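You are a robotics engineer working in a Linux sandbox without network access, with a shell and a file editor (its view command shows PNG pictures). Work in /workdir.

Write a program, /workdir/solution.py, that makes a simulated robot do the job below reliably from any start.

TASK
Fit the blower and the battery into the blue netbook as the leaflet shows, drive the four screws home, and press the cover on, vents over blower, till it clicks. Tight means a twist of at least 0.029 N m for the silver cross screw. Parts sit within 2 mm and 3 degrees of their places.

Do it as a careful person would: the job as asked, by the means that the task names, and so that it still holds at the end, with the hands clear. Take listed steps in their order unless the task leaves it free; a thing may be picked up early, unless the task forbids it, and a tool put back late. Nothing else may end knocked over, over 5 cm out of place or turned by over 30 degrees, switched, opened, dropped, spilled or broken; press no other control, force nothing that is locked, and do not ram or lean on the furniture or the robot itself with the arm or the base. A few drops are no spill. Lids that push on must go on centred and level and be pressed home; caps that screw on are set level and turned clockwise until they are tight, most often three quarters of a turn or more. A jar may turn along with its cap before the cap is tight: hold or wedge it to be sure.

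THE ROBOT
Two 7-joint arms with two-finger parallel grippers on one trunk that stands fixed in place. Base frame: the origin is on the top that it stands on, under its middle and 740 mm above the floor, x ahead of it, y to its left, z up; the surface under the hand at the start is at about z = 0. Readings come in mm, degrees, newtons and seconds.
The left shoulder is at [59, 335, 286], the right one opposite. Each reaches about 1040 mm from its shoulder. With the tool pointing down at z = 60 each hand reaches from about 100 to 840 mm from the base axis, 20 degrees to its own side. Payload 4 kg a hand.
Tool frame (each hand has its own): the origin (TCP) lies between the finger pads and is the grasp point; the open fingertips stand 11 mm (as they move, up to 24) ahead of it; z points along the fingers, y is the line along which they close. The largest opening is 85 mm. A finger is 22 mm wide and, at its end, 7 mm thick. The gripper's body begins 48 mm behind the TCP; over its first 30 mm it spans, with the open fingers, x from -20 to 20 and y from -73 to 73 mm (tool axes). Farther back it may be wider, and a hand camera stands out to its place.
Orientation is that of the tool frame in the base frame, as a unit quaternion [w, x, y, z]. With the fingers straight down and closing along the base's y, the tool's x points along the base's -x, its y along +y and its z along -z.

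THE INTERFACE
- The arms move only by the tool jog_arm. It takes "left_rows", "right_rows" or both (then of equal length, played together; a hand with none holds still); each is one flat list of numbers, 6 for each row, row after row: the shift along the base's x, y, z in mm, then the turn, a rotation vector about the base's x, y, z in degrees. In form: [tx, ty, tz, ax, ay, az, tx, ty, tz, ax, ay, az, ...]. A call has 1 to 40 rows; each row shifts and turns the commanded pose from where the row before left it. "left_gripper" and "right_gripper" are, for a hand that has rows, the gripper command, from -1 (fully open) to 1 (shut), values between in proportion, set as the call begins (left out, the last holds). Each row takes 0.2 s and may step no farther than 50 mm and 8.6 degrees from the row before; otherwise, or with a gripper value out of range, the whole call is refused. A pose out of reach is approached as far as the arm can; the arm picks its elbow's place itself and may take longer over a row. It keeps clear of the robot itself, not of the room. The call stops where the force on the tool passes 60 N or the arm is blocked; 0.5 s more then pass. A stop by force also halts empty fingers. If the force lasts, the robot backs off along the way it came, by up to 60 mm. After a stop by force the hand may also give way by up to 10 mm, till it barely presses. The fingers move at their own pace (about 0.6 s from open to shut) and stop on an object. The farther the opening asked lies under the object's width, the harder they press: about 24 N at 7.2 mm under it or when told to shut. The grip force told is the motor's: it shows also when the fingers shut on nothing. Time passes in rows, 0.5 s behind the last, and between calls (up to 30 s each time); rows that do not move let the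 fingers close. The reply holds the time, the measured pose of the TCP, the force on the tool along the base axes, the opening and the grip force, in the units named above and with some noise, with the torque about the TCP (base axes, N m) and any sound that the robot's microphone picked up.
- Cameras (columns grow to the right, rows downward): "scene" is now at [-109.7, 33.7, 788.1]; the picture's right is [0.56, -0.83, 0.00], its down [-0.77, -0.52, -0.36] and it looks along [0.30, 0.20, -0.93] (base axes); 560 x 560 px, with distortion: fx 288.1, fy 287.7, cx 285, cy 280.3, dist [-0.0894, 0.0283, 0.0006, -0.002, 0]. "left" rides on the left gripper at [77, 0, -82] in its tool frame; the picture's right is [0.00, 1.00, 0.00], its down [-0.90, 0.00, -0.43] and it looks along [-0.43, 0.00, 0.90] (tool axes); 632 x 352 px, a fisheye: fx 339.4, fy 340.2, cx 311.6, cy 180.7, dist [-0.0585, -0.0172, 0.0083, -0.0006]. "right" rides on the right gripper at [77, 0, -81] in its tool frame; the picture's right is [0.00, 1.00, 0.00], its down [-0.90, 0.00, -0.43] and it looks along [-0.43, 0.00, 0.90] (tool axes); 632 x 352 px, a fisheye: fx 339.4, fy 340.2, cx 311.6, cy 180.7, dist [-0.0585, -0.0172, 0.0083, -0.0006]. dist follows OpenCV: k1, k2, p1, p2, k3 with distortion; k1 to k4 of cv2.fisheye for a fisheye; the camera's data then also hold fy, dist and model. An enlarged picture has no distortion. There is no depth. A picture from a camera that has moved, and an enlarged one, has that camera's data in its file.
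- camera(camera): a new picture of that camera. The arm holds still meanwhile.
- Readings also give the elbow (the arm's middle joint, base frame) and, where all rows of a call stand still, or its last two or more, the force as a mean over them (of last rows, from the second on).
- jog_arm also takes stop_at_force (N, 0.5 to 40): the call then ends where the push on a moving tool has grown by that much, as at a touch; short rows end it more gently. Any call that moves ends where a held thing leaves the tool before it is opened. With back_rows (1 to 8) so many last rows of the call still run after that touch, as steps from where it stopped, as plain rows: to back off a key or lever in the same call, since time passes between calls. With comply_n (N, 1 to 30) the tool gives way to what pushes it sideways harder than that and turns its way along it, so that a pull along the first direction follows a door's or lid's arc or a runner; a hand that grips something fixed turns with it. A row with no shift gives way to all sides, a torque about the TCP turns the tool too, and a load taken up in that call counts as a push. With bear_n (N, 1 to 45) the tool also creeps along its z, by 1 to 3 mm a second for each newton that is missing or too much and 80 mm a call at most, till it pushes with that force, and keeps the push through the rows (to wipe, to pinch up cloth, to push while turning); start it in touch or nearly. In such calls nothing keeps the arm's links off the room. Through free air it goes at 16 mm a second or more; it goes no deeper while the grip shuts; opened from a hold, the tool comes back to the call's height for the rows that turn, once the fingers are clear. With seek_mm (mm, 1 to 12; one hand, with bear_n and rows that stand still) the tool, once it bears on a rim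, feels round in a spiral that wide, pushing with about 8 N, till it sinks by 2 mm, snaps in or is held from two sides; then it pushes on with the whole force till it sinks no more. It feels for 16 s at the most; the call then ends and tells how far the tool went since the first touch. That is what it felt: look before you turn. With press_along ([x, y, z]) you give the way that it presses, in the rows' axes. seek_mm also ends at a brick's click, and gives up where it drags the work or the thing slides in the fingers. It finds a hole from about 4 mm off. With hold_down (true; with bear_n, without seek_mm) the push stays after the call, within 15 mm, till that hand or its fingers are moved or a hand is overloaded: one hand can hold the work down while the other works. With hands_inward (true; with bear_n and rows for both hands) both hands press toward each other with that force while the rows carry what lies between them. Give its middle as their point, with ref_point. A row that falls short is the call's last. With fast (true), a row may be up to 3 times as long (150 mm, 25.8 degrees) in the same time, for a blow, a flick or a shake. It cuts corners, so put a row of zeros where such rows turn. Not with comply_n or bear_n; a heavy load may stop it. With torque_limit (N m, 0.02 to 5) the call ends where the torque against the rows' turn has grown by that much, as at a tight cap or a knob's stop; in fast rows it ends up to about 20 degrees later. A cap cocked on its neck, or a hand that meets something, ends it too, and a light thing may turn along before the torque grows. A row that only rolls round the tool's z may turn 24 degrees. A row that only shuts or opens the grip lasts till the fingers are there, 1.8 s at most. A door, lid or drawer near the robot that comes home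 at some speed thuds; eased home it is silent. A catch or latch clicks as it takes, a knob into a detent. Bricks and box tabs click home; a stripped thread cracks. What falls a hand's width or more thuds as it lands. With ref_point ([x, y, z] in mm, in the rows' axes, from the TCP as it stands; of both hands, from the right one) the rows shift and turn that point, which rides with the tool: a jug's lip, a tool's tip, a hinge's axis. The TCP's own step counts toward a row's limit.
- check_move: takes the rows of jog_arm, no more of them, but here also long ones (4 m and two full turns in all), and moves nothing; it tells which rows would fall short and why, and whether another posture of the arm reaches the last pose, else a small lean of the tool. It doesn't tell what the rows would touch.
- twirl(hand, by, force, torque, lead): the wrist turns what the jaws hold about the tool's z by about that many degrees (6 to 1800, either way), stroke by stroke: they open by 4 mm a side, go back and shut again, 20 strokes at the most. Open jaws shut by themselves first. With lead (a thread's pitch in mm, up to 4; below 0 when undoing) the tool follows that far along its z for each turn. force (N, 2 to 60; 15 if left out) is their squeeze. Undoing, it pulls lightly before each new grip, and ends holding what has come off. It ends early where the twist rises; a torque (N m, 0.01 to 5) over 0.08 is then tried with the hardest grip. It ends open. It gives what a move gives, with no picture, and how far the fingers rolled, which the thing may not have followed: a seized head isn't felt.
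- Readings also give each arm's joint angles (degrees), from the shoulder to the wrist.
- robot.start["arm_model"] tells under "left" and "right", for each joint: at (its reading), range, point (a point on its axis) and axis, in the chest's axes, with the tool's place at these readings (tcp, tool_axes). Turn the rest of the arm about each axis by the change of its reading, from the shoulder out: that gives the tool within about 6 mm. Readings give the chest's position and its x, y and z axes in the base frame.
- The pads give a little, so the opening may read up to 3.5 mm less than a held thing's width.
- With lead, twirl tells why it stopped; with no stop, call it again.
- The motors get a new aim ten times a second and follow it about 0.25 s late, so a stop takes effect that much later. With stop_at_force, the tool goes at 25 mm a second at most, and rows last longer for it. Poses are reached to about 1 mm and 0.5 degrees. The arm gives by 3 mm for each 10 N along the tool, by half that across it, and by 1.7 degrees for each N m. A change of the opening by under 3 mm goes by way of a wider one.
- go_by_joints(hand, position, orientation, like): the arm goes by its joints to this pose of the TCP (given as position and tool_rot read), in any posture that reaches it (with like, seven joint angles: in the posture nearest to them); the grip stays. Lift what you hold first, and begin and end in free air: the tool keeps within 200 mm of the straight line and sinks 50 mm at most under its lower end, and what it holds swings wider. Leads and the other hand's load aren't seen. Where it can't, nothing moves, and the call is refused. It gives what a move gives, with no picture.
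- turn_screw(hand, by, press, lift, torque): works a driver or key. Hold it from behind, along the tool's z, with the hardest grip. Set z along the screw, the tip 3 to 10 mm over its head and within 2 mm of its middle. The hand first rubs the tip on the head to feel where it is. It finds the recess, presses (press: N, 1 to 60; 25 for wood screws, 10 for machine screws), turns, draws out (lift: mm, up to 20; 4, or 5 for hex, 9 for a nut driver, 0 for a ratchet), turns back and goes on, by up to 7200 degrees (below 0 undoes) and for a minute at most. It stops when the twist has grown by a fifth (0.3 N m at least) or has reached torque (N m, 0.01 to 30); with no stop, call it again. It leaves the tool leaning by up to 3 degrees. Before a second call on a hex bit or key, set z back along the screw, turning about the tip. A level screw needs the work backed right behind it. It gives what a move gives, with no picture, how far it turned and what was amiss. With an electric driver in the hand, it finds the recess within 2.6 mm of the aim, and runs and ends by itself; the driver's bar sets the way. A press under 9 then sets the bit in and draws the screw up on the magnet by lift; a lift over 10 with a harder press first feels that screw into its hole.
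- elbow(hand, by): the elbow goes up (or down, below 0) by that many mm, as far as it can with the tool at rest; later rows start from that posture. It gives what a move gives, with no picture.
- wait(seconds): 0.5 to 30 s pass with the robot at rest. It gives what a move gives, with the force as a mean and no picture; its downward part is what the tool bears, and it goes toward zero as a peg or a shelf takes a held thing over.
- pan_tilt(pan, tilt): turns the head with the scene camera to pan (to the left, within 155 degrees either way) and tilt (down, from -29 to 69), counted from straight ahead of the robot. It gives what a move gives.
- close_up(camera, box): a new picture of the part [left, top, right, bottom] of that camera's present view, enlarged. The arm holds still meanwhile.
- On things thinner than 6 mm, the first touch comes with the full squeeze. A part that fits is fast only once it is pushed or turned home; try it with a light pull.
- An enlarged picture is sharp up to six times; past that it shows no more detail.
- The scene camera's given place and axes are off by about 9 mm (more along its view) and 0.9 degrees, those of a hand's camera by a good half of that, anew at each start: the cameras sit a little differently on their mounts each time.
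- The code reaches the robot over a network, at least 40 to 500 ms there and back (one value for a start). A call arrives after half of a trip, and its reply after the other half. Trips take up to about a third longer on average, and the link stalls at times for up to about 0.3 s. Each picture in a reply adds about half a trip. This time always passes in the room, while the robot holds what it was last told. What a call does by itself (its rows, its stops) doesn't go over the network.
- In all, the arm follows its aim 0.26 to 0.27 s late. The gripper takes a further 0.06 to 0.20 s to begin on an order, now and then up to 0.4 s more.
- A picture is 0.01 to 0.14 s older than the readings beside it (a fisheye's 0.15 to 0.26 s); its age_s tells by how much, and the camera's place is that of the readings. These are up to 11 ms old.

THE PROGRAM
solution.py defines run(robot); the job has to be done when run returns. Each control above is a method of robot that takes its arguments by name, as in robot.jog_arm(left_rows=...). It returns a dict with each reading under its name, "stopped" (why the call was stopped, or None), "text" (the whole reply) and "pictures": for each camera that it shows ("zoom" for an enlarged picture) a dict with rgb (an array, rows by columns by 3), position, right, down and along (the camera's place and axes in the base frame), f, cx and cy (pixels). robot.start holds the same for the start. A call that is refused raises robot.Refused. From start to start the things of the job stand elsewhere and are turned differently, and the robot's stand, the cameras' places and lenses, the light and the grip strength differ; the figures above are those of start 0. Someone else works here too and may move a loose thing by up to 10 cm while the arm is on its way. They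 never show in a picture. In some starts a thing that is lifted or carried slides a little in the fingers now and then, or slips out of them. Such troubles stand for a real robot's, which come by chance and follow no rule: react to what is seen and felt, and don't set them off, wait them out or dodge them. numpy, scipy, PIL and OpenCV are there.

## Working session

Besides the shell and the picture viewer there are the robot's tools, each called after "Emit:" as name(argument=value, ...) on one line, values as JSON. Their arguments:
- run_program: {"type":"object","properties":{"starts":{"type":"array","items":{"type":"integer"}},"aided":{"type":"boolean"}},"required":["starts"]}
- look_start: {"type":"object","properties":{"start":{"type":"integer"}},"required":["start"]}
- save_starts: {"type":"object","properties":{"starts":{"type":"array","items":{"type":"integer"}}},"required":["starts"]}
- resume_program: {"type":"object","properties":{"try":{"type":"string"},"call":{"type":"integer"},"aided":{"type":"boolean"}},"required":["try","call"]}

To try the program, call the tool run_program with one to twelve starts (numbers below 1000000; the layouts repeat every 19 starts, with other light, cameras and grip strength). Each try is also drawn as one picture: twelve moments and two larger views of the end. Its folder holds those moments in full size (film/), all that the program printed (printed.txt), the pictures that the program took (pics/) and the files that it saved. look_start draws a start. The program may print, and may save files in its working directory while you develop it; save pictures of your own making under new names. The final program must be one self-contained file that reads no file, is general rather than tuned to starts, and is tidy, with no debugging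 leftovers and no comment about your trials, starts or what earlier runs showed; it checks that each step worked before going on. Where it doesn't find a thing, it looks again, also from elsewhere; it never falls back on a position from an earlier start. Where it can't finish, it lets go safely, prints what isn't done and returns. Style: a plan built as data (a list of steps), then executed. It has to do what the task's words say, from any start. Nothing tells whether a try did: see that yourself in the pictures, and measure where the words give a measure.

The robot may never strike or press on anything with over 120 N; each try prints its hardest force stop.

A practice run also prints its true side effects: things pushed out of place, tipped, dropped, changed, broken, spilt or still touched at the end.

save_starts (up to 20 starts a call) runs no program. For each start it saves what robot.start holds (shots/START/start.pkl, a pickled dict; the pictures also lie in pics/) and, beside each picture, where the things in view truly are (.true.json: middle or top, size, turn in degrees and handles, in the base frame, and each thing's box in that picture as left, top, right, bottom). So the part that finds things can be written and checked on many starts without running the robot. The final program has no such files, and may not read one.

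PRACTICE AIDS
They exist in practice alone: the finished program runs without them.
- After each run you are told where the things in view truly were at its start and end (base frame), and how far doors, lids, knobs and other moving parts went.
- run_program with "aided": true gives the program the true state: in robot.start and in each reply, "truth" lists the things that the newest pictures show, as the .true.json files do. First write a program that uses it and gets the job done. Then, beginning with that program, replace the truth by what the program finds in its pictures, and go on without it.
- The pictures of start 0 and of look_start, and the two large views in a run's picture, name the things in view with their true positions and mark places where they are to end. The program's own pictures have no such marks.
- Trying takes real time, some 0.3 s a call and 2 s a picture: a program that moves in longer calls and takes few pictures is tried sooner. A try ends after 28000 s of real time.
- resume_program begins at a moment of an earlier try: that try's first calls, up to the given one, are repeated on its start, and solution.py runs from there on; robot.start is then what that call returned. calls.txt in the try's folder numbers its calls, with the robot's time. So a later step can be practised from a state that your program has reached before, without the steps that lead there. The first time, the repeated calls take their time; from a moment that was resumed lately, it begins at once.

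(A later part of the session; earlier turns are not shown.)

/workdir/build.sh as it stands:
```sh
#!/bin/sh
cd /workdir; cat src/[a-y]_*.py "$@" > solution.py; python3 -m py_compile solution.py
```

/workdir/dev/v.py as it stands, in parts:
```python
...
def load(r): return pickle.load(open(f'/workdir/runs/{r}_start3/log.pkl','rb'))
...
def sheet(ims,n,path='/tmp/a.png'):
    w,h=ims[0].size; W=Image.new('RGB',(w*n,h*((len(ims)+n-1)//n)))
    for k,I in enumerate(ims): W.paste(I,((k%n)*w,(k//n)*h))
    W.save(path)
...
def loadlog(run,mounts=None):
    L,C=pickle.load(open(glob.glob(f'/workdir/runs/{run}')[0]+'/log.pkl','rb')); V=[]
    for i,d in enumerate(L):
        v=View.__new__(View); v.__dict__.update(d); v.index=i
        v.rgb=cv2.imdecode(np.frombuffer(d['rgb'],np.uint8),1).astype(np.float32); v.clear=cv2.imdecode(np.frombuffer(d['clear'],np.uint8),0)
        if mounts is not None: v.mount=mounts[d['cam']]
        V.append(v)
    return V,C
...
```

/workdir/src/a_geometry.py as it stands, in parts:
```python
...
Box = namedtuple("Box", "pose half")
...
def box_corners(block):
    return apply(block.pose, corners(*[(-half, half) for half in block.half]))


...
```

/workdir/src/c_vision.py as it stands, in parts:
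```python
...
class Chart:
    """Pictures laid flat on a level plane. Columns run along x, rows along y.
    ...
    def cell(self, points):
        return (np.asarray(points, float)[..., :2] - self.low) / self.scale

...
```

```bash
cd /workdir; cat src/e_arms.py src/f_motion.py
```

```text
# ---------------------------------------------------------------- the robot's body

TRUNK = [box(flat(yaw=yaw), (-47, 47), (-28, 28), (0, 70)) for yaw in (0, 45, 90, 135)] + [
    box(flat(), (-70, 66), (-28, 28), (70, 112)),
    box(frame(turn=(0, -10.7, 0)), (-25, 25), (-25, 25), (100, 800)),
    box(flat(-150, 0, 830), (-90, 90), (-90, 90), (-90, 90))]
PARKED = (0, -25, 0, 45, 0, 60)
FINGER_BALLS = 10


def fingertips(opening):
    """How far the fingertips stand ahead of the TCP."""
    return np.sqrt(57.15 ** 2 - (opening / 2 - 5.4) ** 2) - 32.5


def hand_balls(opening):
    """Balls (x, y, z, radius) in tool axes that fill the hand, the fingers' ends first."""
    tip, y = fingertips(opening), opening / 2
    side = np.array([(-6, y + 3, tip - 5, 5), (6, y + 3, tip - 5, 5), (-4, y + 6, tip - 14, 7), (4, y + 6, tip - 14, 7),
                     (0, y + 7, tip - 26, 11), (0, y + 11, tip - 42, 16), (0, y + 13, tip - 62, 21),
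                     (0, y / 2 + 24, -62, 25), (50, 20, -155, 32)])
    middle = [(85, 0, -92, 27), (-40, 0, -92, 26)] + [(0, 0, z, 43) for z in range(-88, -300, -42)]
    return np.vstack([np.stack([side, side * (1, -1, 1, 1)], 1).reshape(-1, 4), middle])


def hand_outline(opening):
    """Corners of the blocks of the hand that its own camera sees."""
    tip, y = fingertips(opening), opening / 2
    side = [corners((-11.5, 11.5), (y - 0.3, y + 8), (tip - 40, tip + 0.7)),
            corners((-8, 8), (y, y + 17), (tip - 40, tip - 5)),
            corners((-20, 20), (y - 4, y + 30), (tip - 62, tip - 38)),
            np.vstack([corners((-20, 20), (y - 6, y + 34), (tip - 58,)), corners((-20, 20), (4, 75), (-60,))])]
    return side + [block * (1, -1, 1) for block in side] + [corners((-32, 30), (-70, 70), (-72, -50))]


def spin(angles, axis):
    return Rotation.from_rotvec(np.multiply.outer(angles, np.eye(3)[axis])).as_matrix()


class Linkage:
    """An arm as a chain of z and y joints. Postures are rows of seven joint angles."""

    def __init__(self, model, chest):
        points, axes = np.array(model["point"]) + chest, unit(np.array(model["axis"]))
        tcp, self.tool = np.array(model["tcp"]) + chest, np.array(model["tool_axes"]).T
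        for joint in reversed(range(7)):
            undo = Rotation.from_rotvec(-np.radians(model["at"][joint]) * axes[joint]).as_matrix()
            points[joint + 1:] = (points[joint + 1:] - points[joint]) @ undo.T + points[joint]
            axes[joint + 1:] = axes[joint + 1:] @ undo.T
            tcp, self.tool = undo @ (tcp - points[joint]) + points[joint], undo @ self.tool
        self.limits, self.signs = np.array(model["range"], float), np.sign(axes.sum(1))
        self.shoulder = np.r_[points[0, :2], points[1, 2]]
        self.upper, self.fore, self.hand = np.diff([*points[1::2, 2], tcp[2]])

    def forward(self, postures):
        """Elbows, wrists and tool poses."""
        angles = np.radians(np.atleast_2d(postures)) * self.signs
        turns = list(itertools.accumulate((spin(angles[:, j], 2 - j % 2) for j in range(7)), np.matmul))
        elbows = self.shoulder + self.upper * turns[1][..., 2]
        wrists = elbows + self.fore * turns[3][..., 2]
        poses = np.tile(np.eye(4), (len(angles), 1, 1))
        poses[:, :3, :3], poses[:, :3, 3] = turns[6] @ self.tool, wrists + self.hand * turns[6][..., 2]
        return elbows, wrists, poses

    def solve(self, poses, swivels):
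        """Elbow-up postures for these poses, with the third joint at `swivels`, and the degrees to spare."""
        poses = np.reshape(poses, (-1, 4, 4))
        x, y, z = (poses[:, :3, 3] - self.hand * poses[:, :3, 2] - self.shoulder).T
        cosine = (x * x + y * y + z * z - self.upper ** 2 - self.fore ** 2) / (2 * self.upper * self.fore)
        bend, swivel = np.arccos(np.clip(cosine, -1, 1)), np.radians(swivels) * self.signs[2] + 0 * x
        out, aside = self.fore * np.sin(bend) * np.array([np.cos(swivel), np.sin(swivel)])
        ahead = np.sqrt(np.maximum(x * x + y * y - aside ** 2, 0))
        first = [np.arctan2(y, x) - np.arctan2(aside, ahead),
                 np.arctan2(ahead, z) - np.arctan2(out, self.upper + self.fore * np.cos(bend)), swivel, bend]
        forearm = spin(first[0], 2) @ spin(first[1], 1) @ spin(swivel, 2) @ spin(bend, 1)
        rest = forearm.transpose(0, 2, 1) @ poses[:, :3, :3] @ self.tool.T
        way = np.where(rest[:, 0, 2] < 0, -1, 1)
        last = [np.arctan2(way * rest[:, 1, 2], way * rest[:, 0, 2]), way * np.arccos(np.clip(rest[:, 2, 2], -1, 1)),
                np.arctan2(way * rest[:, 2, 1], -way * rest[:, 2, 0])]
        postures = (np.degrees(np.stack(first + last, 1)) * self.signs + 180) % 360 - 180
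        spare = np.minimum(postures - self.limits[:, 0], self.limits[:, 1] - postures)
        spare[:, 3] = np.minimum(4 * spare[:, 3], postures[:, 3] - 8)
        return postures, np.where(ahead > 0, spare.min(1), -99)

    def allows(self, postures):
        return bool(np.all((postures >= self.limits[:, 0] - 1) & (postures <= self.limits[:, 1] + 1)))

    def raised(self, posture, height):
        """The posture with the tool lifted to `height`, and drawn in where the arm is too short for that."""
        _, (wrist,), (pose,) = self.forward(posture)
        lift = height - pose[2, 3]
        if lift < 5:
            return posture
        reach = wrist + (0, 0, lift) - self.shoulder
        most = np.sqrt(max((self.upper + self.fore - 12) ** 2 - reach[2] ** 2, 0))
        inward = reach[:2] * min(0, most / length(reach[:2]) - 1)
        (lifted,), (spare,) = self.solve(flat(*inward, lift) @ pose, posture[2])
        return lifted if spare > 0 and np.abs(lifted - posture).max() < 120 else posture

    def balls(self, postures, tool_balls):
        """Centres and radii of balls that fill the arm: five for the upper arm, five for the forearm, the rest."""
        elbows, wrists, poses = self.forward(postures)
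        shares = np.linspace(0.2, 1, 5)[:, None]
        return (np.concatenate([self.shoulder + shares * (elbows - self.shoulder)[:, None],
                                elbows[:, None] + shares * (wrists - elbows)[:, None],
                                tool_balls[:, :3] @ poses[:, :3, :3].transpose(0, 2, 1) + poses[:, None, :3, 3]], 1),
                np.r_[[52] * 5, [47] * 5, tool_balls[:, 3]])

    def post(self):
        """Centres and radii of balls that fill the arm's fixed part."""
        return np.linspace(self.shoulder * (1, 1, 0.05), self.shoulder, 8), np.full(8, 51.0)


def ball_gaps(centres, radii, others, other_radii):
    return (length(centres[:, :, None] - others) - radii[:, None] - other_radii).min((1, 2))


# ---------------------------------------------------------------- cameras and hands

class Slipped(Trouble):
    """The held thing has left the fingers."""


class Link:
    """The robot with its newest readings."""

    def __init__(self, robot):
        self.robot, self.now, self.heard = robot, robot.start, ""

    def call(self, control, **arguments):
        plain = {name: value.ravel().tolist() if isinstance(value, (np.ndarray, np.generic)) and np.ndim(value)
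                 else value for name, value in arguments.items()}
        try:
            reply = getattr(self.robot, control)(**plain)
        except self.robot.Refused as refusal:
            raise Trouble(f"{control} was refused: {refusal}") from None
        if "left_position" in reply:
            self.now = reply
        self.heard += " ".join(line for line in reply["text"].splitlines() if "heard" in line)
        return reply


class Camera:
    """Takes enlarged pictures of chosen places and marks where the robot hides the view."""

    def __init__(self, link, name, hands):
        self.link, self.name, self.hands = link, name, hands
        self.lens, self.mount = link.robot.start["pictures"][name], np.zeros(6)
        self.carrier, self.aim = None, np.eye(4)

    def look(self, point, radius):
        """A picture of everything within `radius` of the point, or None if the camera doesn't face it."""
        lens, (rows, columns) = self.lens, self.lens["rgb"].shape[:2]
        x, y, z = apply(inverse(self.carrier @ frame(self.mount[:3], self.mount[3:]) @ self.aim), point)
        bearing, width = np.arctan2(np.hypot(x, y), z), np.arctan2(radius, length(np.array([x, y, z])))
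        angles = np.clip([bearing, bearing + width, bearing - width], -1.2, 1.2)
        spread = angles if lens["model"] == "fisheye" else np.tan(np.clip(angles, -1, 1))
        spread = lens["f"] * spread * (1 + lens["dist"][0] * spread ** 2 + lens["dist"][1] * spread ** 4)
        column, row = np.array([lens["cx"], lens["cy"]]) + spread[0] * unit(np.array([x, y]))
        wide = max((spread[1] - spread[2]) / 2, columns / 12)
        if not (-wide / 2 < column < columns + wide / 2 and -wide / 2 < row < rows + wide / 2):
            return None
        wide = min(wide, columns / 2 - 2)
        column, row = np.clip(column, wide, columns - 1 - wide), np.clip(row, 10, rows - 11)
        high = min(wide, row, rows - 1 - row)
        reply = self.link.call("close_up", camera=self.name,
                               box=np.round([column - wide, row - high, column + wide, row + high]).astype(int))
        view = View(reply["pictures"]["zoom"], self.carrier, self.mount)
        self.mark_robot(view)
        return view

    def mark_robot(self, view):
        directions = unit(corners(*[(-1, 0, 1)] * 3)) * 1.12
        for block in TRUNK[:5]:
            view.hide(box_corners(block))
        for low, high in itertools.pairwise(np.linspace(-1, 1, 9) * TRUNK[5].half[2]):
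            view.hide(apply(TRUNK[5].pose, corners((-22, 22), (-22, 22), (low, high))))
        for hand in self.hands.values():
            for centre, radius in zip(*hand.body(with_hand=hand.side != self.name)):
                view.hide(centre + (radius + 4) * directions)
            if hand.side == self.name:
                for block in hand_outline(hand.opening):
                    view.hide(apply(hand.pose, block))


class Head(Camera):
    def face(self, pan, tilt):
        self.link.call("pan_tilt", pan=pan, tilt=tilt)
        picture = self.link.call("camera", camera="scene")["pictures"]["scene"]
        self.carrier = frame(picture["position"])
        self.carrier[:3, :3] = axes_of(picture)


Stance = namedtuple("Stance", "pose posture score")
SWIVELS = (0, -25, 25, -50, 50)
UNFIT, NO_LOAD = -1000.0, np.zeros((0, 4))
DETOURS = np.array([[15, 0, 0, 0, 0, 0, 0], [0, 10, 0, -20, 0, 10, 0], [0, 0, 20, 0, 0, 0, 0], [0, 0, 0, 0, 0, 0, 50]])


class Hand(Camera):
    """An arm, its gripper and its camera. `room` maps names to the boxes that it must keep clear of."""

    def __init__(self, link, side, hands, room):
        super().__init__(link, side, hands)
        self.side, self.room, self.calibrated = side, room, False
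        self.linkage = Linkage(link.now["arm_model"][side], np.array(link.now["chest position"]))
        self.eye = frame(apply(inverse(self.pose), self.lens["position"]))
        self.aim[:3, :3] = self.pose[:3, :3].T @ axes_of(self.lens)
        self.load, self.still = NO_LOAD, False

    def reading(self, name):
        return np.array(self.link.now[f"{self.side}_{name}"], float)

    @property
    def pose(self):
        pose = frame(self.reading("position"))
        pose[:3, :3] = Rotation.from_quat(np.roll(self.reading("tool_rot"), -1)).as_matrix()
        return pose

    @property
    def posture(self):
        return self.reading("joint angles")

    @property
    def opening(self):
        return float(self.reading("opening"))

    def look(self, point, radius):
        if not self.still:
            self.link.call("wait", seconds=0.5)
        self.carrier, self.still = self.pose @ self.eye, True
        return super().look(point, radius)

    def body(self, with_hand=True, parked=False):
        (centres,), radii = self.linkage.balls([*PARKED, 0] if parked else self.posture, hand_balls(self.opening))
        post, post_radii = self.linkage.post()
        count = len(radii) if with_hand else 10
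        return np.vstack([post, centres[:count]]), np.r_[post_radii, radii[:count]]

    # -- planning

    def clearance(self, postures, opening, load=NO_LOAD, touching=(), alone=False):
        """The least gap to anything in each posture.

        The fingers' ends and the load may meet `touching`. If `alone`, the other arm counts as parked.
        """
        own = hand_balls(opening)
        centres, radii = self.linkage.balls(postures, np.vstack([own, load]))
        rest = np.r_[:10, 10 + FINGER_BALLS:10 + len(own)]
        gaps = [ball_gaps(centres[:, 7:], radii[7:], *self.linkage.post()),
                ball_gaps(centres[:, 10:], radii[10:], centres[:, None, :3], radii[:3])]
        gaps += [ball_gaps(centres, radii, *hand.body(parked=alone)) - 15
                 for hand in self.hands.values() if hand is not self]
        for name, blocks in self.room.items():
            tested = rest if name in touching else slice(None)
            gaps += [(box_distance(block, centres[:, tested]) - radii[tested]).min(1) for block in blocks]
        return np.min(gaps, 0)

    def stances(self, poses, opening, load=NO_LOAD, touching=(), rise=0.0, rolls=(0,), near=None):
        """For each pose, the best posture and how good it is, there and `rise` higher.

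        `rolls` are turns of the tool about its axis that must be possible too; the elbow swings with them.
        """
        poses = np.reshape(poses, (-1, 4, 4))
        best = [Stance(pose, None, UNFIT) for pose in poses]
        for swivel in SWIVELS:
            postures, spare = self.linkage.solve(poses, swivel)
            alive = np.flatnonzero([room > 2 and stance.score < 30 for room, stance in zip(spare, best)])
            gap = np.full(len(poses), 25.0)
            for lift, roll in itertools.product({0.0, rise}, rolls):
                if len(alive):
                    swing = -0.8 * roll * self.linkage.signs[2]
                    tried, room = self.linkage.solve(flat(z=lift) @ poses[alive] @ flat(yaw=roll), swivel + swing)
                    spare[alive] = np.minimum(spare[alive], room - 99 * (np.abs(tried - postures[alive])[:, 6] > 120))
                    gap[alive] = np.minimum(gap[alive], self.clearance(tried, opening, load, touching, True))
                    alive = alive[(spare[alive] > 2) & (gap[alive] > -3)]
            way = np.abs(postures - (self.posture if near is None else near)).max(1)
            scores = gap + 2 * np.minimum(gap - 6, 0) + np.minimum(spare, 12) - 0.08 * abs(swivel) - 0.02 * way
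            for i in alive:
                if scores[i] > best[i].score:
                    best[i] = Stance(poses[i], postures[i], scores[i])
        return best

    def stance(self, poses, opening, costs=0.0, **demands):
        """The best of these poses after their costs."""
        options = self.stances(poses, opening, **demands)
        scores = np.array([option.score for option in options]) - costs
        return options[scores.argmax()]._replace(score=scores.max())

    def route(self, goal):
        """Postures that lead to `goal` clear of everything, as low as that can be done."""
        start, rng = self.posture, np.random.default_rng(0)
        ends = self.linkage.forward([start, goal])[2][:, :3, 3]
        end_gaps = self.clearance([start, goal], self.opening, self.load)

        def margin(path):
            """By how much the path keeps the gap that is wanted: 20 mm, less near an end that has less."""
            steps = np.vstack([np.linspace(a, b, int(np.abs(b - a).max() / 1.5) + 2) for a, b in itertools.pairwise(path)])
            ways = length(self.linkage.forward(steps)[2][:, None, :3, 3] - ends)
            wanted = np.minimum((end_gaps - 2 + 0.15 * ways).min(1), 20)
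            gaps = self.clearance(steps, self.opening, self.load)
            return (gaps - wanted).min(), (gaps - np.minimum(wanted, 4)).min()

        paths = [[start, self.linkage.raised(start, height), self.linkage.raised(goal, height), goal]
                 for height in ends[:, 2].min() + (0, 25, 50, 85, 130, 180, 250, 350, 450)]
        detours = ([*path[:2], (path[1] + path[2]) / 2 + rng.normal(size=4) @ DETOURS, *path[2:]]
                   for path in paths[1:7] * 25)
        best, most = None, -np.inf
        for path in filter(self.linkage.allows, itertools.chain(paths, detours)):
            spare, safety = margin(path)
            if spare >= 0:
                return path
            if spare > most and safety > -4:
                best, most = path, spare
        if best is None:
            raise Trouble(f"the {self.side} arm has no free way")
        return best

    # -- moving

    def command(self, control, **arguments):
        self.still = False
        reply = self.link.call(control, **arguments)
        if len(self.load) and ("left the tool" in reply["text"] or self.opening < 2.5):
            self.load = NO_LOAD
            raise Slipped("the held thing slipped out of the fingers")
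        return reply

    def hop(self, pose, posture):
        quaternion = np.roll(Rotation.from_matrix(pose[:3, :3]).as_quat(), 1)
        reply = self.command("go_by_joints", hand=self.side, position=pose[:3, 3], orientation=quaternion,
                             like=np.array(posture, float))
        if reply["stopped"] and length(self.pose[:3, 3] - pose[:3, 3]) > 3:
            raise Trouble(f"the {self.side} arm was stopped: {reply['stopped']}")

    def follow(self, path):
        for a, b in itertools.pairwise(path):
            if np.abs(b - a).max() > 0.01:
                for posture in np.linspace(a, b, int(np.abs(b - a)[:6].max() / 45) + 2)[1:]:
                    yield posture

    def travel(self, stance):
        *between, last = [*self.follow(self.route(stance.posture))] or [stance.posture]
        for posture in between:
            self.hop(self.linkage.forward(posture)[2][0], posture)
        self.hop(stance.pose, last)

    def nudge(self, pose):
        """A short and straight move that leaves the elbow where it is."""
        (posture,), _ = self.linkage.solve(pose, self.posture[2])
        self.hop(pose, posture)

    def approach(self, stance, rise):
        """Go to the place `rise` above the stance."""
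        above = flat(z=rise) @ stance.pose
        self.travel(Stance(above, self.linkage.solve(above, stance.posture[2])[0][0], stance.score))

    def settle(self, pose, within=0.3):
        """Move to a pose close by, and aim off by what is missed till it is reached."""
        aim = pose.copy()
        for _ in range(4):
            self.nudge(aim)
            miss = (pose - self.pose)[:3, 3]
            if length(miss * (1, 1, 0.5)) < within:
                return
            aim[:3, 3] += np.clip(miss, -1, 1)

    def jog(self, rows, **options):
        return self.command("jog_arm", **{self.side + "_rows": np.array(rows, float)}, **options)

    def lift(self, height):
        self.nudge(flat(z=height) @ self.pose)

    def touch(self, depth, force, step=1.0):
        """Go down by `depth` at most, till something is met. True if it was."""
        count = min(40, int(np.ceil(depth / step)))
        return bool(self.jog([[0, 0, -depth / count, 0, 0, 0]] * count, stop_at_force=force)["stopped"])

    def fingers(self, opening):
        if opening > 0:
            self.load = NO_LOAD
        self.jog([0] * 6, **{self.side + "_gripper": float(np.clip(1 - opening / 42.6, -1, 1))})

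    def face(self, point, distance, slant=0, yaws=range(0, 360, 15), roll=None):
        """Bring the camera `distance` from the point, `slant` degrees from straight above it, with a free view.

        `roll` is an angle wished for the last joint.
        """
        poses, costs = [], []
        for farther, ahead, off, yaw in itertools.product((0, 50, 120), (10, 25), (0, -12, 12, 25), yaws):
            pose = flat(*point, yaw) @ DOWN @ frame(turn=(0, -slant - off, 0)) @ flat(z=-distance - farther)
            poses.append(pose @ frame(turn=(0, ahead, 0)) @ inverse(self.eye))
            costs.append(0.1 * farther + 0.8 * abs(off))
        poses, costs = np.array(poses), np.array(costs)
        rays = np.linspace(point, (poses @ self.eye)[:, :3, 3], 16)[2:]
        blocks = [block for blocks in self.room.values() for block in blocks if box_distance(block, point) > 4]
        blocked = np.min([box_distance(block, rays) for block in blocks], (0, 1)) < 5
        costs += 25 * blocked
        if roll is not None:
            costs += 0.25 * np.abs(self.linkage.solve(poses, 0)[0][:, 6] - roll)
        for most in (5, 15, np.inf):
            tried = np.flatnonzero(costs <= costs.min() + most)
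            stance = self.stance(poses[tried], self.opening, costs[tried], load=self.load)
            if stance.score > 28 - costs.min() - most:
                break
        if stance.posture is None:
            raise Trouble(f"the {self.side} hand can't get a view of {np.round(point[:2])}")
        self.travel(stance)

    def park(self):
        posture = np.r_[PARKED, self.posture[6]]
        if np.abs(posture - self.posture).max() > 12:
            self.travel(Stance(self.linkage.forward(posture)[2][0], posture, 0))
```

```bash
cd /workdir; cat src/g_bench.py; cat dev/hooks.py dev/x3.py dev/v.py
```

```text
# ---------------------------------------------------------------- the things of the job

def hold(point, yaw, lean, width, by_corner=False):
    """The tool's pose in a thing's axes: fingertips no lower than `point`, leaning about the closing line."""
    along = np.clip(lean, -9.5, 9.5) * by_corner
    lift = (11 - abs(along)) * np.sin(np.radians(abs(lean)))
    return flat(*point, yaw) @ DOWN @ frame((0, 0, -lift), (0, lean, 0)) @ frame((along, 0, -fingertips(width)))


def leans(step, most):
    return sorted(range(-most, most + 1, step), key=abs)


class Thing:
    """A thing on the table. `bodies` are the spans of boxes that fill it, `base` is its usual height.

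    It is gripped across `width`. Each of its `holds` is a cost and tool poses that come to the same.
    """

    def __init__(self, name, model, bodies, base=0.0, width=0.0, holds=(), rise=30.0):
        self.name, self.model, self.bodies, self.base = name, model, bodies, base
        self.width, self.holds, self.rise = width, holds, rise
        self.pose, self.seat = None, None

    @property
    def middle(self):
        return apply(self.pose, (0, 0, self.model.level))

    def blocks(self, pose):
        return [box(pose, *spans) for spans in self.bodies]

    def balls(self, pose):
        """Balls that fill the thing at this pose."""
        balls = []
        for block in self.blocks(pose):
            radius = block.half.min()
            stations = [np.linspace(radius - half, half - radius, int((half - radius) / 11) + 2 - (half == radius))
                        for half in block.half]
            balls += [(*centre, radius) for centre in apply(block.pose, corners(*stations))]
        return np.array(balls)


def things_of_the_job():
    ways = range(0, 360, 15)
    return [
        Thing("netbook", NETBOOK, [((-141, 141), (-96, 96), (0, 27))]),
        Thing("blower", BLOWER, [((-36, 36), (-28, 28), (0, 9))], 0, 49,
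              [(0.4 * abs(lean), [hold((0, 17.5, 2.5), yaw, lean, 49)]) for lean in leans(8, 16) for yaw in (90, 270)]),
        Thing("battery", BATTERY, [((-114, 114), (-26, 40), (0, 10))], 12, 52,
              [(0.4 * abs(lean), [hold((0, 0, 1), yaw, lean, 52)]) for lean in leans(10, 20) for yaw in (0, 180)]),
        Thing("cover", COVER, [((-140, 140), (-95, 95), (0, 14))], 16, 10,
              [(0.4 * abs(lean), [hold((0, v, 6.8), yaw, lean, 10)])
               for lean in leans(10, 20) for v in STRIPS for yaw in (0, 180)]),
        Thing("foot", FOOT, [((-30, 30), (-30, 30), (0, 6)), ((-11, 11), (-11, 11), (0, 39))]),
        Thing("screwdriver", DRIVER, [((-11, 11), (-11, 11), (34, 128)), ((-3, 3), (-3, 3), (0, 34))], 6, 21.5,
              [(0, [hold((0, 0, 81.6), yaw, 0, 21) for yaw in ways])], rise=58)]


def new_screw(number):
    return Thing(f"screw {number}", SCREW, [((-3.5, 3.5), (-3.5, 3.5), (0, 12))], 0, 7,
                 [(0.4 * abs(lean), [hold((0, 0, 6), yaw, lean, 7, True) for yaw in range(0, 360, 15)])
                  for lean in leans(10, 30)], rise=25)


WORK_LOW, WORK_HIGH = (-60, -620), (540, 950)


class Bench:
    """The robot at its table, and what it knows of the things there."""

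    def __init__(self, robot):
        self.link, self.hands = Link(robot), {}
        self.room = {"table": [box(flat(), (-2000, 2000), (-2000, 2000), (-100, 0))], "trunk": TRUNK}
        for side in ("right", "left"):
            self.hands[side] = Hand(self.link, side, self.hands, self.room)
        self.head = Head(self.link, "scene", self.hands)
        self.things = {thing.name: thing for thing in things_of_the_job()}
        self.netbook, self.blower, self.battery, self.cover, self.foot, self.driver = self.things.values()
        self.screws, self.numbers = [], itertools.count(1)
        self.overview, self.hand, self.held = [], None, None

    def note(self, thing, pose, seat=None):
        """Remember where a thing is. `seat` is its pose in the netbook, once it is fitted there."""
        thing.pose, thing.seat = pose, seat
        self.room[thing.name] = thing.blocks(pose)
        if thing is self.netbook:
            for part in self.things.values():
                if part.seat is not None:
                    self.note(part, pose @ part.seat, part.seat)

    def note_screw(self, pose):
        """The loose screw at this pose, be it known or new."""
        screw = next((screw for screw in self.screws if apart(screw.pose, pose) < 7), None)
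        if screw is None:
            screw = new_screw(next(self.numbers))
            self.screws.append(screw)
        self.note(screw, pose)
        return screw

    def forget(self, screw):
        self.screws.remove(screw)
        self.room.pop(screw.name, None)

    def park(self):
        """Both arms out of the way. One may have to wait for the other."""
        for hand in self.hands.values():
            with contextlib.suppress(Trouble):
                hand.park()
        for hand in self.hands.values():
            hand.park()

    def use(self, hand):
        """Let this hand work, with the other one parked."""
        for other in self.hands.values():
            if other is not hand:
                other.park()
        self.hand = hand
        if not hand.calibrated:
            self.calibrate(hand)
        return hand

    # -- seeing the whole table

    def survey(self):
        """Pictures of the whole table: from the head, and from each hand where its arm hides the table."""
        self.park()
        self.head.face(0, 69)
        views = [self.head.look((330, y, 0), 400) for y in (0, -620, 620)]
        views += [self.head.look((x, y, 0), 150) for y in range(-560, 841, 280) for x in (85, 365)]
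        self.overview = list(filter(None, views))
        if "walls" not in self.room:
            self.room.update(surroundings(self.overview, []))
        left_wall = box_corners(self.room["walls"][1])[:, 1].min()
        for hand, y in zip(self.hands.values(), (-460, np.clip(left_wall - 330, 300, 620))):
            hand.face((170, y, 0), 450, yaws=(-15, 0, 15, 165, 180, 195))
            views = [hand.look((130, y + dy, 0), radius) for dy, radius in ((0, 330), (-150, 160), (130, 160))]
            self.overview += filter(None, views)
            hand.park()

    def find_things(self, low=WORK_LOW, high=WORK_HIGH):
        """Find the loose things and all obstacles in the survey's pictures."""
        for thing in (self.blower, self.battery, self.cover, self.foot):
            if thing.seat is None and not (self.held and self.held.thing is thing):
                fit = search(thing.model, self.overview, low, high, thing.base)
                if fit:
                    self.note(thing, fit.pose)
        if self.foot.pose is not None and self.driver.pose is None:
            self.note(self.driver, flat(*self.foot.pose[:2, 3], self.driver.base))
        known = [block for thing in self.things.values() for block in self.room.get(thing.name, ())]
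        known.append(box(self.netbook.pose, (-165, 165), (-115, 115), (0, 3)))
        self.room.update(surroundings(self.overview, known))
        for screw in list(self.screws):
            self.forget(screw)
        for spot in specks(self.overview, low, high, known):
            self.note_screw(flat(*spot))

    def find_netbook(self):
        fit = search(NETBOOK, self.overview, WORK_LOW, WORK_HIGH, 0)
        if fit is None:
            raise Trouble("the netbook is not in sight")
        self.note(self.netbook, flat(*fit.pose[:2, 3], 0, yaw_of(fit.pose)))

    def calibrate(self, hand):
        """Learn how the hand's camera sits on its mount, from views of the netbook with the wrist rolled."""
        for _ in range(3):
            views, way = [], -1 if hand.posture[6] < 0 else 1
            for distance, slant, roll in ((200, 20, 120), (290, 0, 40), (190, 25, -40), (230, -15, -120)):
                hand.face(self.netbook.middle, distance, slant, roll=way * roll)
                views.append(hand.look(self.netbook.middle, 190))
                if len(views) == 1:
                    self.track_netbook([hand.look(self.netbook.middle, 290)], 130)
            fit = measure(NETBOOK, views, self.netbook.pose, 9, (10, 10, 1, 0, 0, 5), mount=hand.mount)
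            if fit.score > 0.75:
                hand.calibrated = True
                return self.note(self.netbook, flat(*fit.pose[:2, 3], 0, yaw_of(fit.pose)))
            hand.mount[:] = 0
        raise Trouble(f"the {hand.side} camera's pictures of the netbook don't agree")

    def calibrate_head(self):
        """Correct the head camera so that it sees the netbook where a hand has measured it."""
        views = [view for view in self.overview if view.mount is self.head.mount]
        seen = search(NETBOOK, views, self.netbook.middle[:2] - 40, self.netbook.middle[:2] + 40, 0)
        if seen:
            self.head.mount[:3] += (self.netbook.pose - seen.pose)[:3, 3] @ self.head.carrier[:3, :3]
            measure(NETBOOK, views, self.netbook.pose, 6, np.zeros(6), mount=self.head.mount)

    def track_netbook(self, views, radius):
        middle = self.netbook.middle[:2]
        fit = search(NETBOOK, views, middle - radius, middle + radius, 0)
        if fit:
            self.note(self.netbook, flat(*fit.pose[:2, 3], 0, yaw_of(fit.pose)))

    def look_round(self):
        for hand in self.hands.values():
            with contextlib.suppress(Trouble):
                hand.lift(70)
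        self.survey()
        self.find_netbook()
        self.find_things()
        self.use(self.hands["right"])
        self.calibrate_head()
        self.find_things()

# ======== development hooks ========
import pickle as _pk, atexit as _ae
LOG=[]
_look=Camera.look
def _logged(self,point,radius):
    v=_look(self,point,radius)
    if v is not None:
        d=dict(rgb=v.rgb.astype(np.uint8),f=v.f,centre=v.centre,carrier=v.carrier,aim=v.aim,mount=v.mount.copy(),clear=v.clear,cam=self.name,
               t=self.link.now['t'],point=np.array(point,float),radius=radius,tag=TAG[0],truth=TRUTH[0])
        if self.name!='scene': d.update(tool=self.pose,opening=self.opening)
        LOG.append(d); v.index=len(LOG)-1
    return v
Camera.look=_logged
TAG=['']; TRUTH=[None]; CALLS=[]
_call=Link.call
def _called(self,control,**a):
    r=_call(self,control,**a)
    if r.get('truth'): TRUTH[0]=r['truth']
    CALLS.append((control,a,{k:v for k,v in r.items() if k not in('pictures','truth','arm_model')},TAG[0]))
    return r
Link.call=_called
def dump():
    for d in LOG:
        if not isinstance(d['rgb'],bytes):
            d['rgb']=cv2.imencode('.png',d['rgb'])[1].tobytes(); d['clear']=cv2.imencode('.png',d['clear'])[1].tobytes()
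    _pk.dump((LOG,CALLS),open('log.pkl','wb'))
def show(T): return np.round(np.r_[T[:3,3],yaw_of(T),tilt_of(T)],1).tolist()

def run(robot):
    TRUTH[0]=robot.start.get('truth'); T0=TRUTH[0]
    b=Bench(robot)
    try:
        b.look_round()
        print('t',b.link.now['t'],{k:show(t.pose) if t.pose is not None else None for k,t in b.things.items()},[s.pose[:2,3].round().tolist() for s in b.screws])
    finally:
        dump(); _pk.dump((T0,{k:[tuple(x) for x in v] for k,v in b.room.items()},{k:c.mount for k,c in {**b.hands,'scene':b.head}.items()},[v.index for v in b.overview]),open('state.pkl','wb'))
import sys,pickle,glob,numpy as np,cv2,time
from PIL import Image,ImageDraw
for f in sorted(glob.glob('/workdir/src/[a-y]_*.py')): exec(compile(open(f).read(),f,'exec'))
np.set_printoptions(precision=2,suppress=True,linewidth=170)
def qpose(p,q):
    T=np.eye(4); T[:3,:3]=Rotation.from_quat([q[1],q[2],q[3],q[0]]).as_matrix(); T[:3,3]=p; return T
MOUNT={'left':np.zeros(6),'right':np.zeros(6),'scene':np.zeros(6)}
def oldview(p):
    if p['cam']=='scene':
        c=np.eye(4); c[:3,3]=p['position']; return View(p,c,MOUNT['scene'])
    T=qpose(p['tcp'],p['quat']); v=View(p,T@flat(77.2,0,-81.4),MOUNT[p['cam']]); v.tool=T; return v
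def load(r): return pickle.load(open(f'/workdir/runs/{r}_start3/log.pkl','rb'))
def overlay(view,model,pose,size=None,reach=0.8,text=''):
    im=(255*(view.rgb/255)**0.7); im[view.clear==0]*=(1,0.6,0.6); k=2
    I=Image.fromarray(im.astype(np.uint8)).resize((im.shape[1]*k,)*2,Image.BICUBIC); d=ImageDraw.Draw(I)
    if model is not None:
      m=match_edges(model,pose,view,reach)
      for u,f,o in zip(view.pixels(apply(pose,m.points)),m.found,m.offsets):
        x,y=(u+0.5)*k; d.ellipse([x-2,y-2,x+2,y+2],fill=(0,255,0) if f and abs(o)<1 else (255,0,0))
    if size: I=I.resize((size,size),Image.LANCZOS)
    ImageDraw.Draw(I).text((3,3),text,fill=(255,255,0))
    return I
def sheet(ims,n,path='/tmp/a.png'):
    w,h=ims[0].size; W=Image.new('RGB',(w*n,h*((len(ims)+n-1)//n)))
    for k,I in enumerate(ims): W.paste(I,((k%n)*w,(k//n)*h))
    W.save(path)
def show(T): return np.r_[T[:3,3],yaw_of(T),tilt_of(T)]
def loadlog(run,mounts=None):
    L,C=pickle.load(open(glob.glob(f'/workdir/runs/{run}')[0]+'/log.pkl','rb')); V=[]
    for i,d in enumerate(L):
        v=View.__new__(View); v.__dict__.update(d); v.index=i
        v.rgb=cv2.imdecode(np.frombuffer(d['rgb'],np.uint8),1).astype(np.float32); v.clear=cv2.imdecode(np.frombuffer(d['clear'],np.uint8),0)
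        if mounts is not None: v.mount=mounts[d['cam']]
        V.append(v)
    return V,C
def truth_of(V,name):
    T=[]
    for v in V:
        for t in v.truth or []:
            if t['name']==name and not any(np.linalg.norm(np.subtract(t['centre'],u['centre']))<3 for u in T): T.append(t)
    return T
```

```bash
cd /workdir; ./build.sh dev/hooks.py dev/x3.py
```

```text
(no output)
```

Emit:
run_program(starts=[0,4,7], aided=true)

```text
start 0: the program ran to its end; ended at 122 s after 55 calls; force stops 0; side effects: none; picture: runs/029_start0/film.png
truly, at the start (base frame, mm): netbook blower middle [326.0, -134.0, 4.0], turned -74.0 degrees; flat netbook battery middle [306.0, -5.0, 17.0], turned 3.0 degrees; silver cross screw middle [131.0, 125.0, 6.0], turned 73.0 degrees; silver cross screw middle [77.0, -204.0, 6.0], turned -126.0 degrees; silver cross screw middle [241.0, -81.0, 6.0], turned 109.0 degrees; silver cross screw middle [116.0, -67.0, 6.0], turned 140.0 degrees; blue netbook cover middle [177.0, 556.0, 23.0], turned 115.0 degrees; green cross screwdriver middle [488.0, -17.0, 70.0], turned -120.0 degrees; battery rest middle [306.0, -12.0, 6.0], turned 3.0 degrees; screwdriver foot middle [487.0, -17.0, 20.0], turned -120.0 degrees; blue netbook middle [285.0, 200.0, 13.0], turned -90.0 degrees; leaflet middle [579.0, 266.0, 133.0], turned -91.0 degrees; screw rail middle [200.0, -135.0, 9.0], turned -90.0 degrees
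truly, at the end (base frame, mm): netbook blower middle [326.0, -134.0, 4.0], turned -74.0 degrees; flat netbook battery middle [306.0, -5.0, 17.0], turned 3.0 degrees; silver cross screw middle [131.0, 125.0, 6.0], turned 73.0 degrees; silver cross screw middle [77.0, -204.0, 6.0], turned -126.0 degrees; silver cross screw middle [116.0, -67.0, 6.0], turned 140.0 degrees; blue netbook cover middle [177.0, 556.0, 23.0], turned 115.0 degrees; blue netbook middle [285.0, 200.0, 13.0], turned -90.0 degrees; battery rest middle [306.0, -12.0, 6.0], turned 3.0 degrees; green cross screwdriver middle [488.0, -17.0, 70.0], turned -120.0 degrees; screw rail middle [200.0, -135.0, 9.0], turned -90.0 degrees; leaflet middle [579.0, 266.0, 133.0], turned -91.0 degrees; screwdriver foot middle [487.0, -17.0, 20.0], turned -120.0 degrees
t 120.5 {'netbook': [285.5, 200.0, 0.0, -89.8, 0.0], 'blower': [326.9, -133.2, 0.0, -73.9, 0.0], 'battery': [308.1, -11.8, 10.3, 3.2, 0.2], 'cover': [168.5, 554.8, 25.2, 114.7, 1.8], 'foot': [488.0, -15.7, 0.0, 1.3, 0.0], 'screwdriver': [505.4, -19.2, 6.0, 0.0, 0.0]} [[132.0, 125.0], [118.0, -68.0], [242.0, -81.0], [79.0, -204.0]]

start 4: the program crashed; ended at 37 s after 39 calls; force stops 0; side effects: none; picture: runs/029_start4/film.png
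truly, at the start (base frame, mm): netbook blower middle [253.0, -38.0, 4.0], turned -118.0 degrees; flat netbook battery middle [253.0, 126.0, 17.0], turned 2.0 degrees; silver cross screw middle [100.0, -38.0, 6.0], turned 155.0 degrees; silver cross screw middle [5.0, 183.0, 6.0], turned 79.0 degrees; silver cross screw middle [241.0, -38.0, 14.0], turned 20.0 degrees; silver cross screw middle [245.0, 34.0, 6.0], turned 67.0 degrees; blue netbook cover middle [169.0, 724.0, 22.0], turned 150.0 degrees; green cross screwdriver middle [348.0, 27.0, 70.0], turned -92.0 degrees; screwdriver foot middle [347.0, 27.0, 20.0], turned -92.0 degrees; battery rest middle [253.0, 119.0, 6.0], turned 2.0 degrees; screw rail middle [150.0, 15.0, 9.0], turned -90.0 degrees; leaflet middle [532.0, 298.0, 133.0], turned -88.0 degrees; new case fan middle [170.0, -150.0, 5.0], turned -90.0 degrees; blue netbook middle [235.0, 350.0, 13.0], turned -90.0 degrees; leaflet middle [429.0, -350.0, 133.0], turned -90.0 degrees; mini computer lid middle [215.0, -320.0, 63.0], turned -90.0 degrees
truly, at the end (base frame, mm): netbook blower middle [253.0, -38.0, 4.0], turned -118.0 degrees; flat netbook battery middle [253.0, 126.0, 17.0], turned 2.0 degrees; silver cross screw middle [100.0, -38.0, 6.0], turned 155.0 degrees; silver cross screw middle [5.0, 183.0, 6.0], turned 79.0 degrees; silver cross screw middle [241.0, -38.0, 14.0], turned 20.0 degrees; silver cross screw middle [245.0, 34.0, 6.0], turned 67.0 degrees; blue netbook cover middle [169.0, 724.0, 22.0], turned 150.0 degrees
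Traceback (most recent call last):
  File "solution.py", line 1233, in run
    b.look_round()
    ~~~~~~~~~~~~^^
  File "solution.py", line 1195, in look_round
    self.find_netbook()
    ~~~~~~~~~~~~~~~~~^^
  File "solution.py", line 1157, in find_netbook
    raise Trouble("the netbook is not in sight")
<run_path>.Trouble: the netbook is not in sight

start 7: the program ran to its end; ended at 143 s after 77 calls; force stops 0; side effects: none; picture: runs/029_start7/film.png
truly, at the start (base frame, mm): netbook blower middle [274.0, -61.0, 4.0], turned -69.0 degrees; flat netbook battery middle [292.0, 101.0, 17.0], turned 3.0 degrees; silver cross screw middle [148.0, -191.0, 6.0], turned -155.0 degrees; silver cross screw middle [138.0, 288.0, 6.0], turned 70.0 degrees; silver cross screw middle [157.0, 255.0, 6.0], turned 145.0 degrees; silver cross screw middle [263.0, 37.0, 6.0], turned 92.0 degrees; blue netbook cover middle [150.0, 629.0, 23.0], turned 58.0 degrees; green cross screwdriver middle [382.0, -16.0, 70.0], turned -91.0 degrees; screwdriver foot middle [381.0, -16.0, 20.0], turned -91.0 degrees; battery rest middle [292.0, 94.0, 6.0], turned 3.0 degrees; screw rail middle [200.0, -35.0, 9.0], turned -90.0 degrees; leaflet middle [543.0, 325.0, 133.0], turned -93.0 degrees; new case fan middle [220.0, -200.0, 5.0], turned -90.0 degrees; blue netbook middle [285.0, 300.0, 13.0], turned -90.0 degrees; mini computer lid middle [265.0, -370.0, 63.0], turned -90.0 degrees
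truly, at the end (base frame, mm): netbook blower middle [274.0, -61.0, 4.0], turned -69.0 degrees; flat netbook battery middle [292.0, 101.0, 17.0], turned 3.0 degrees; silver cross screw middle [138.0, 288.0, 6.0], turned 70.0 degrees; silver cross screw middle [157.0, 255.0, 6.0], turned 145.0 degrees; silver cross screw middle [263.0, 37.0, 6.0], turned 92.0 degrees; blue netbook cover middle [150.0, 629.0, 23.0], turned 58.0 degrees; blue netbook middle [285.0, 300.0, 13.0], turned -90.0 degrees; leaflet middle [543.0, 325.0, 133.0], turned -93.0 degrees; battery rest middle [292.0, 94.0, 6.0], turned 3.0 degrees; green cross screwdriver middle [382.0, -16.0, 70.0], turned -91.0 degrees; screwdriver foot middle [381.0, -16.0, 20.0], turned -91.0 degrees; screw rail middle [200.0, -35.0, 9.0], turned -90.0 degrees
t 142.7 {'netbook': [285.1, 300.4, 0.0, -90.1, 0.0], 'blower': [273.4, -61.0, 0.0, -69.3, 0.0], 'battery': [296.5, 98.9, 3.0, 0.3, 4.8], 'cover': [152.1, 636.7, 7.1, 57.8, 1.6], 'foot': [379.9, -15.6, 0.0, 2.4, 0.0], 'screwdriver': [384.1, -20.9, 6.0, 0.0, 0.0]} [[138.0, 288.0], [157.0, 255.0], [262.0, 38.0], [148.0, -190.0], [196.0, -366.0], [195.0, -388.0]]
```

```bash
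cd /workdir; cat > dev/c1.py <<'EOF'
from v import *
def state(run):
    T0,room,mounts,idx=pickle.load(open(glob.glob(f'/workdir/runs/{run}')[0]+'/state.pkl','rb'))
    V,C=loadlog(run,mounts)
    return T0,room,mounts,[V[i] for i in idx],V,C
def chartpic(views,room,T0=None,scale=1.6,low=(-120,-700),high=(700,1050)):
    ch=Chart(views,low,high,0,scale)
    im=(255*(ch.rgb/255)**0.8).astype(np.uint8).copy()
    for k,bs in room.items():
        if k in('table','walls'): continue
        for b in bs:
            c=box_corners(Box(*b))[:,:2]
            h=cv2.convexHull(np.round(ch.cell(c)).astype(np.int32))
            cv2.polylines(im,[h],True,(255,0,0) if k in('clutter','leaflets') else (255,255,0),1)
    for t in T0 or []:
        p=ch.cell(t['centre']).astype(int); cv2.circle(im,tuple(map(int,p)),2,(0,255,255),-1)
    return Image.fromarray(np.ascontiguousarray(im.transpose(1,0,2)[::-1,::-1]))
if __name__=='__main__':
    ims=[]
    for r in sys.argv[1:]:
        T0,room,mounts,O,V,C=state(r); ims.append(chartpic(O,room,T0))
    sheet(ims,1)
EOF
cd dev; python3 c1.py 029_start0 029_start4 029_start7 && echo ok
```

```text
ok
```

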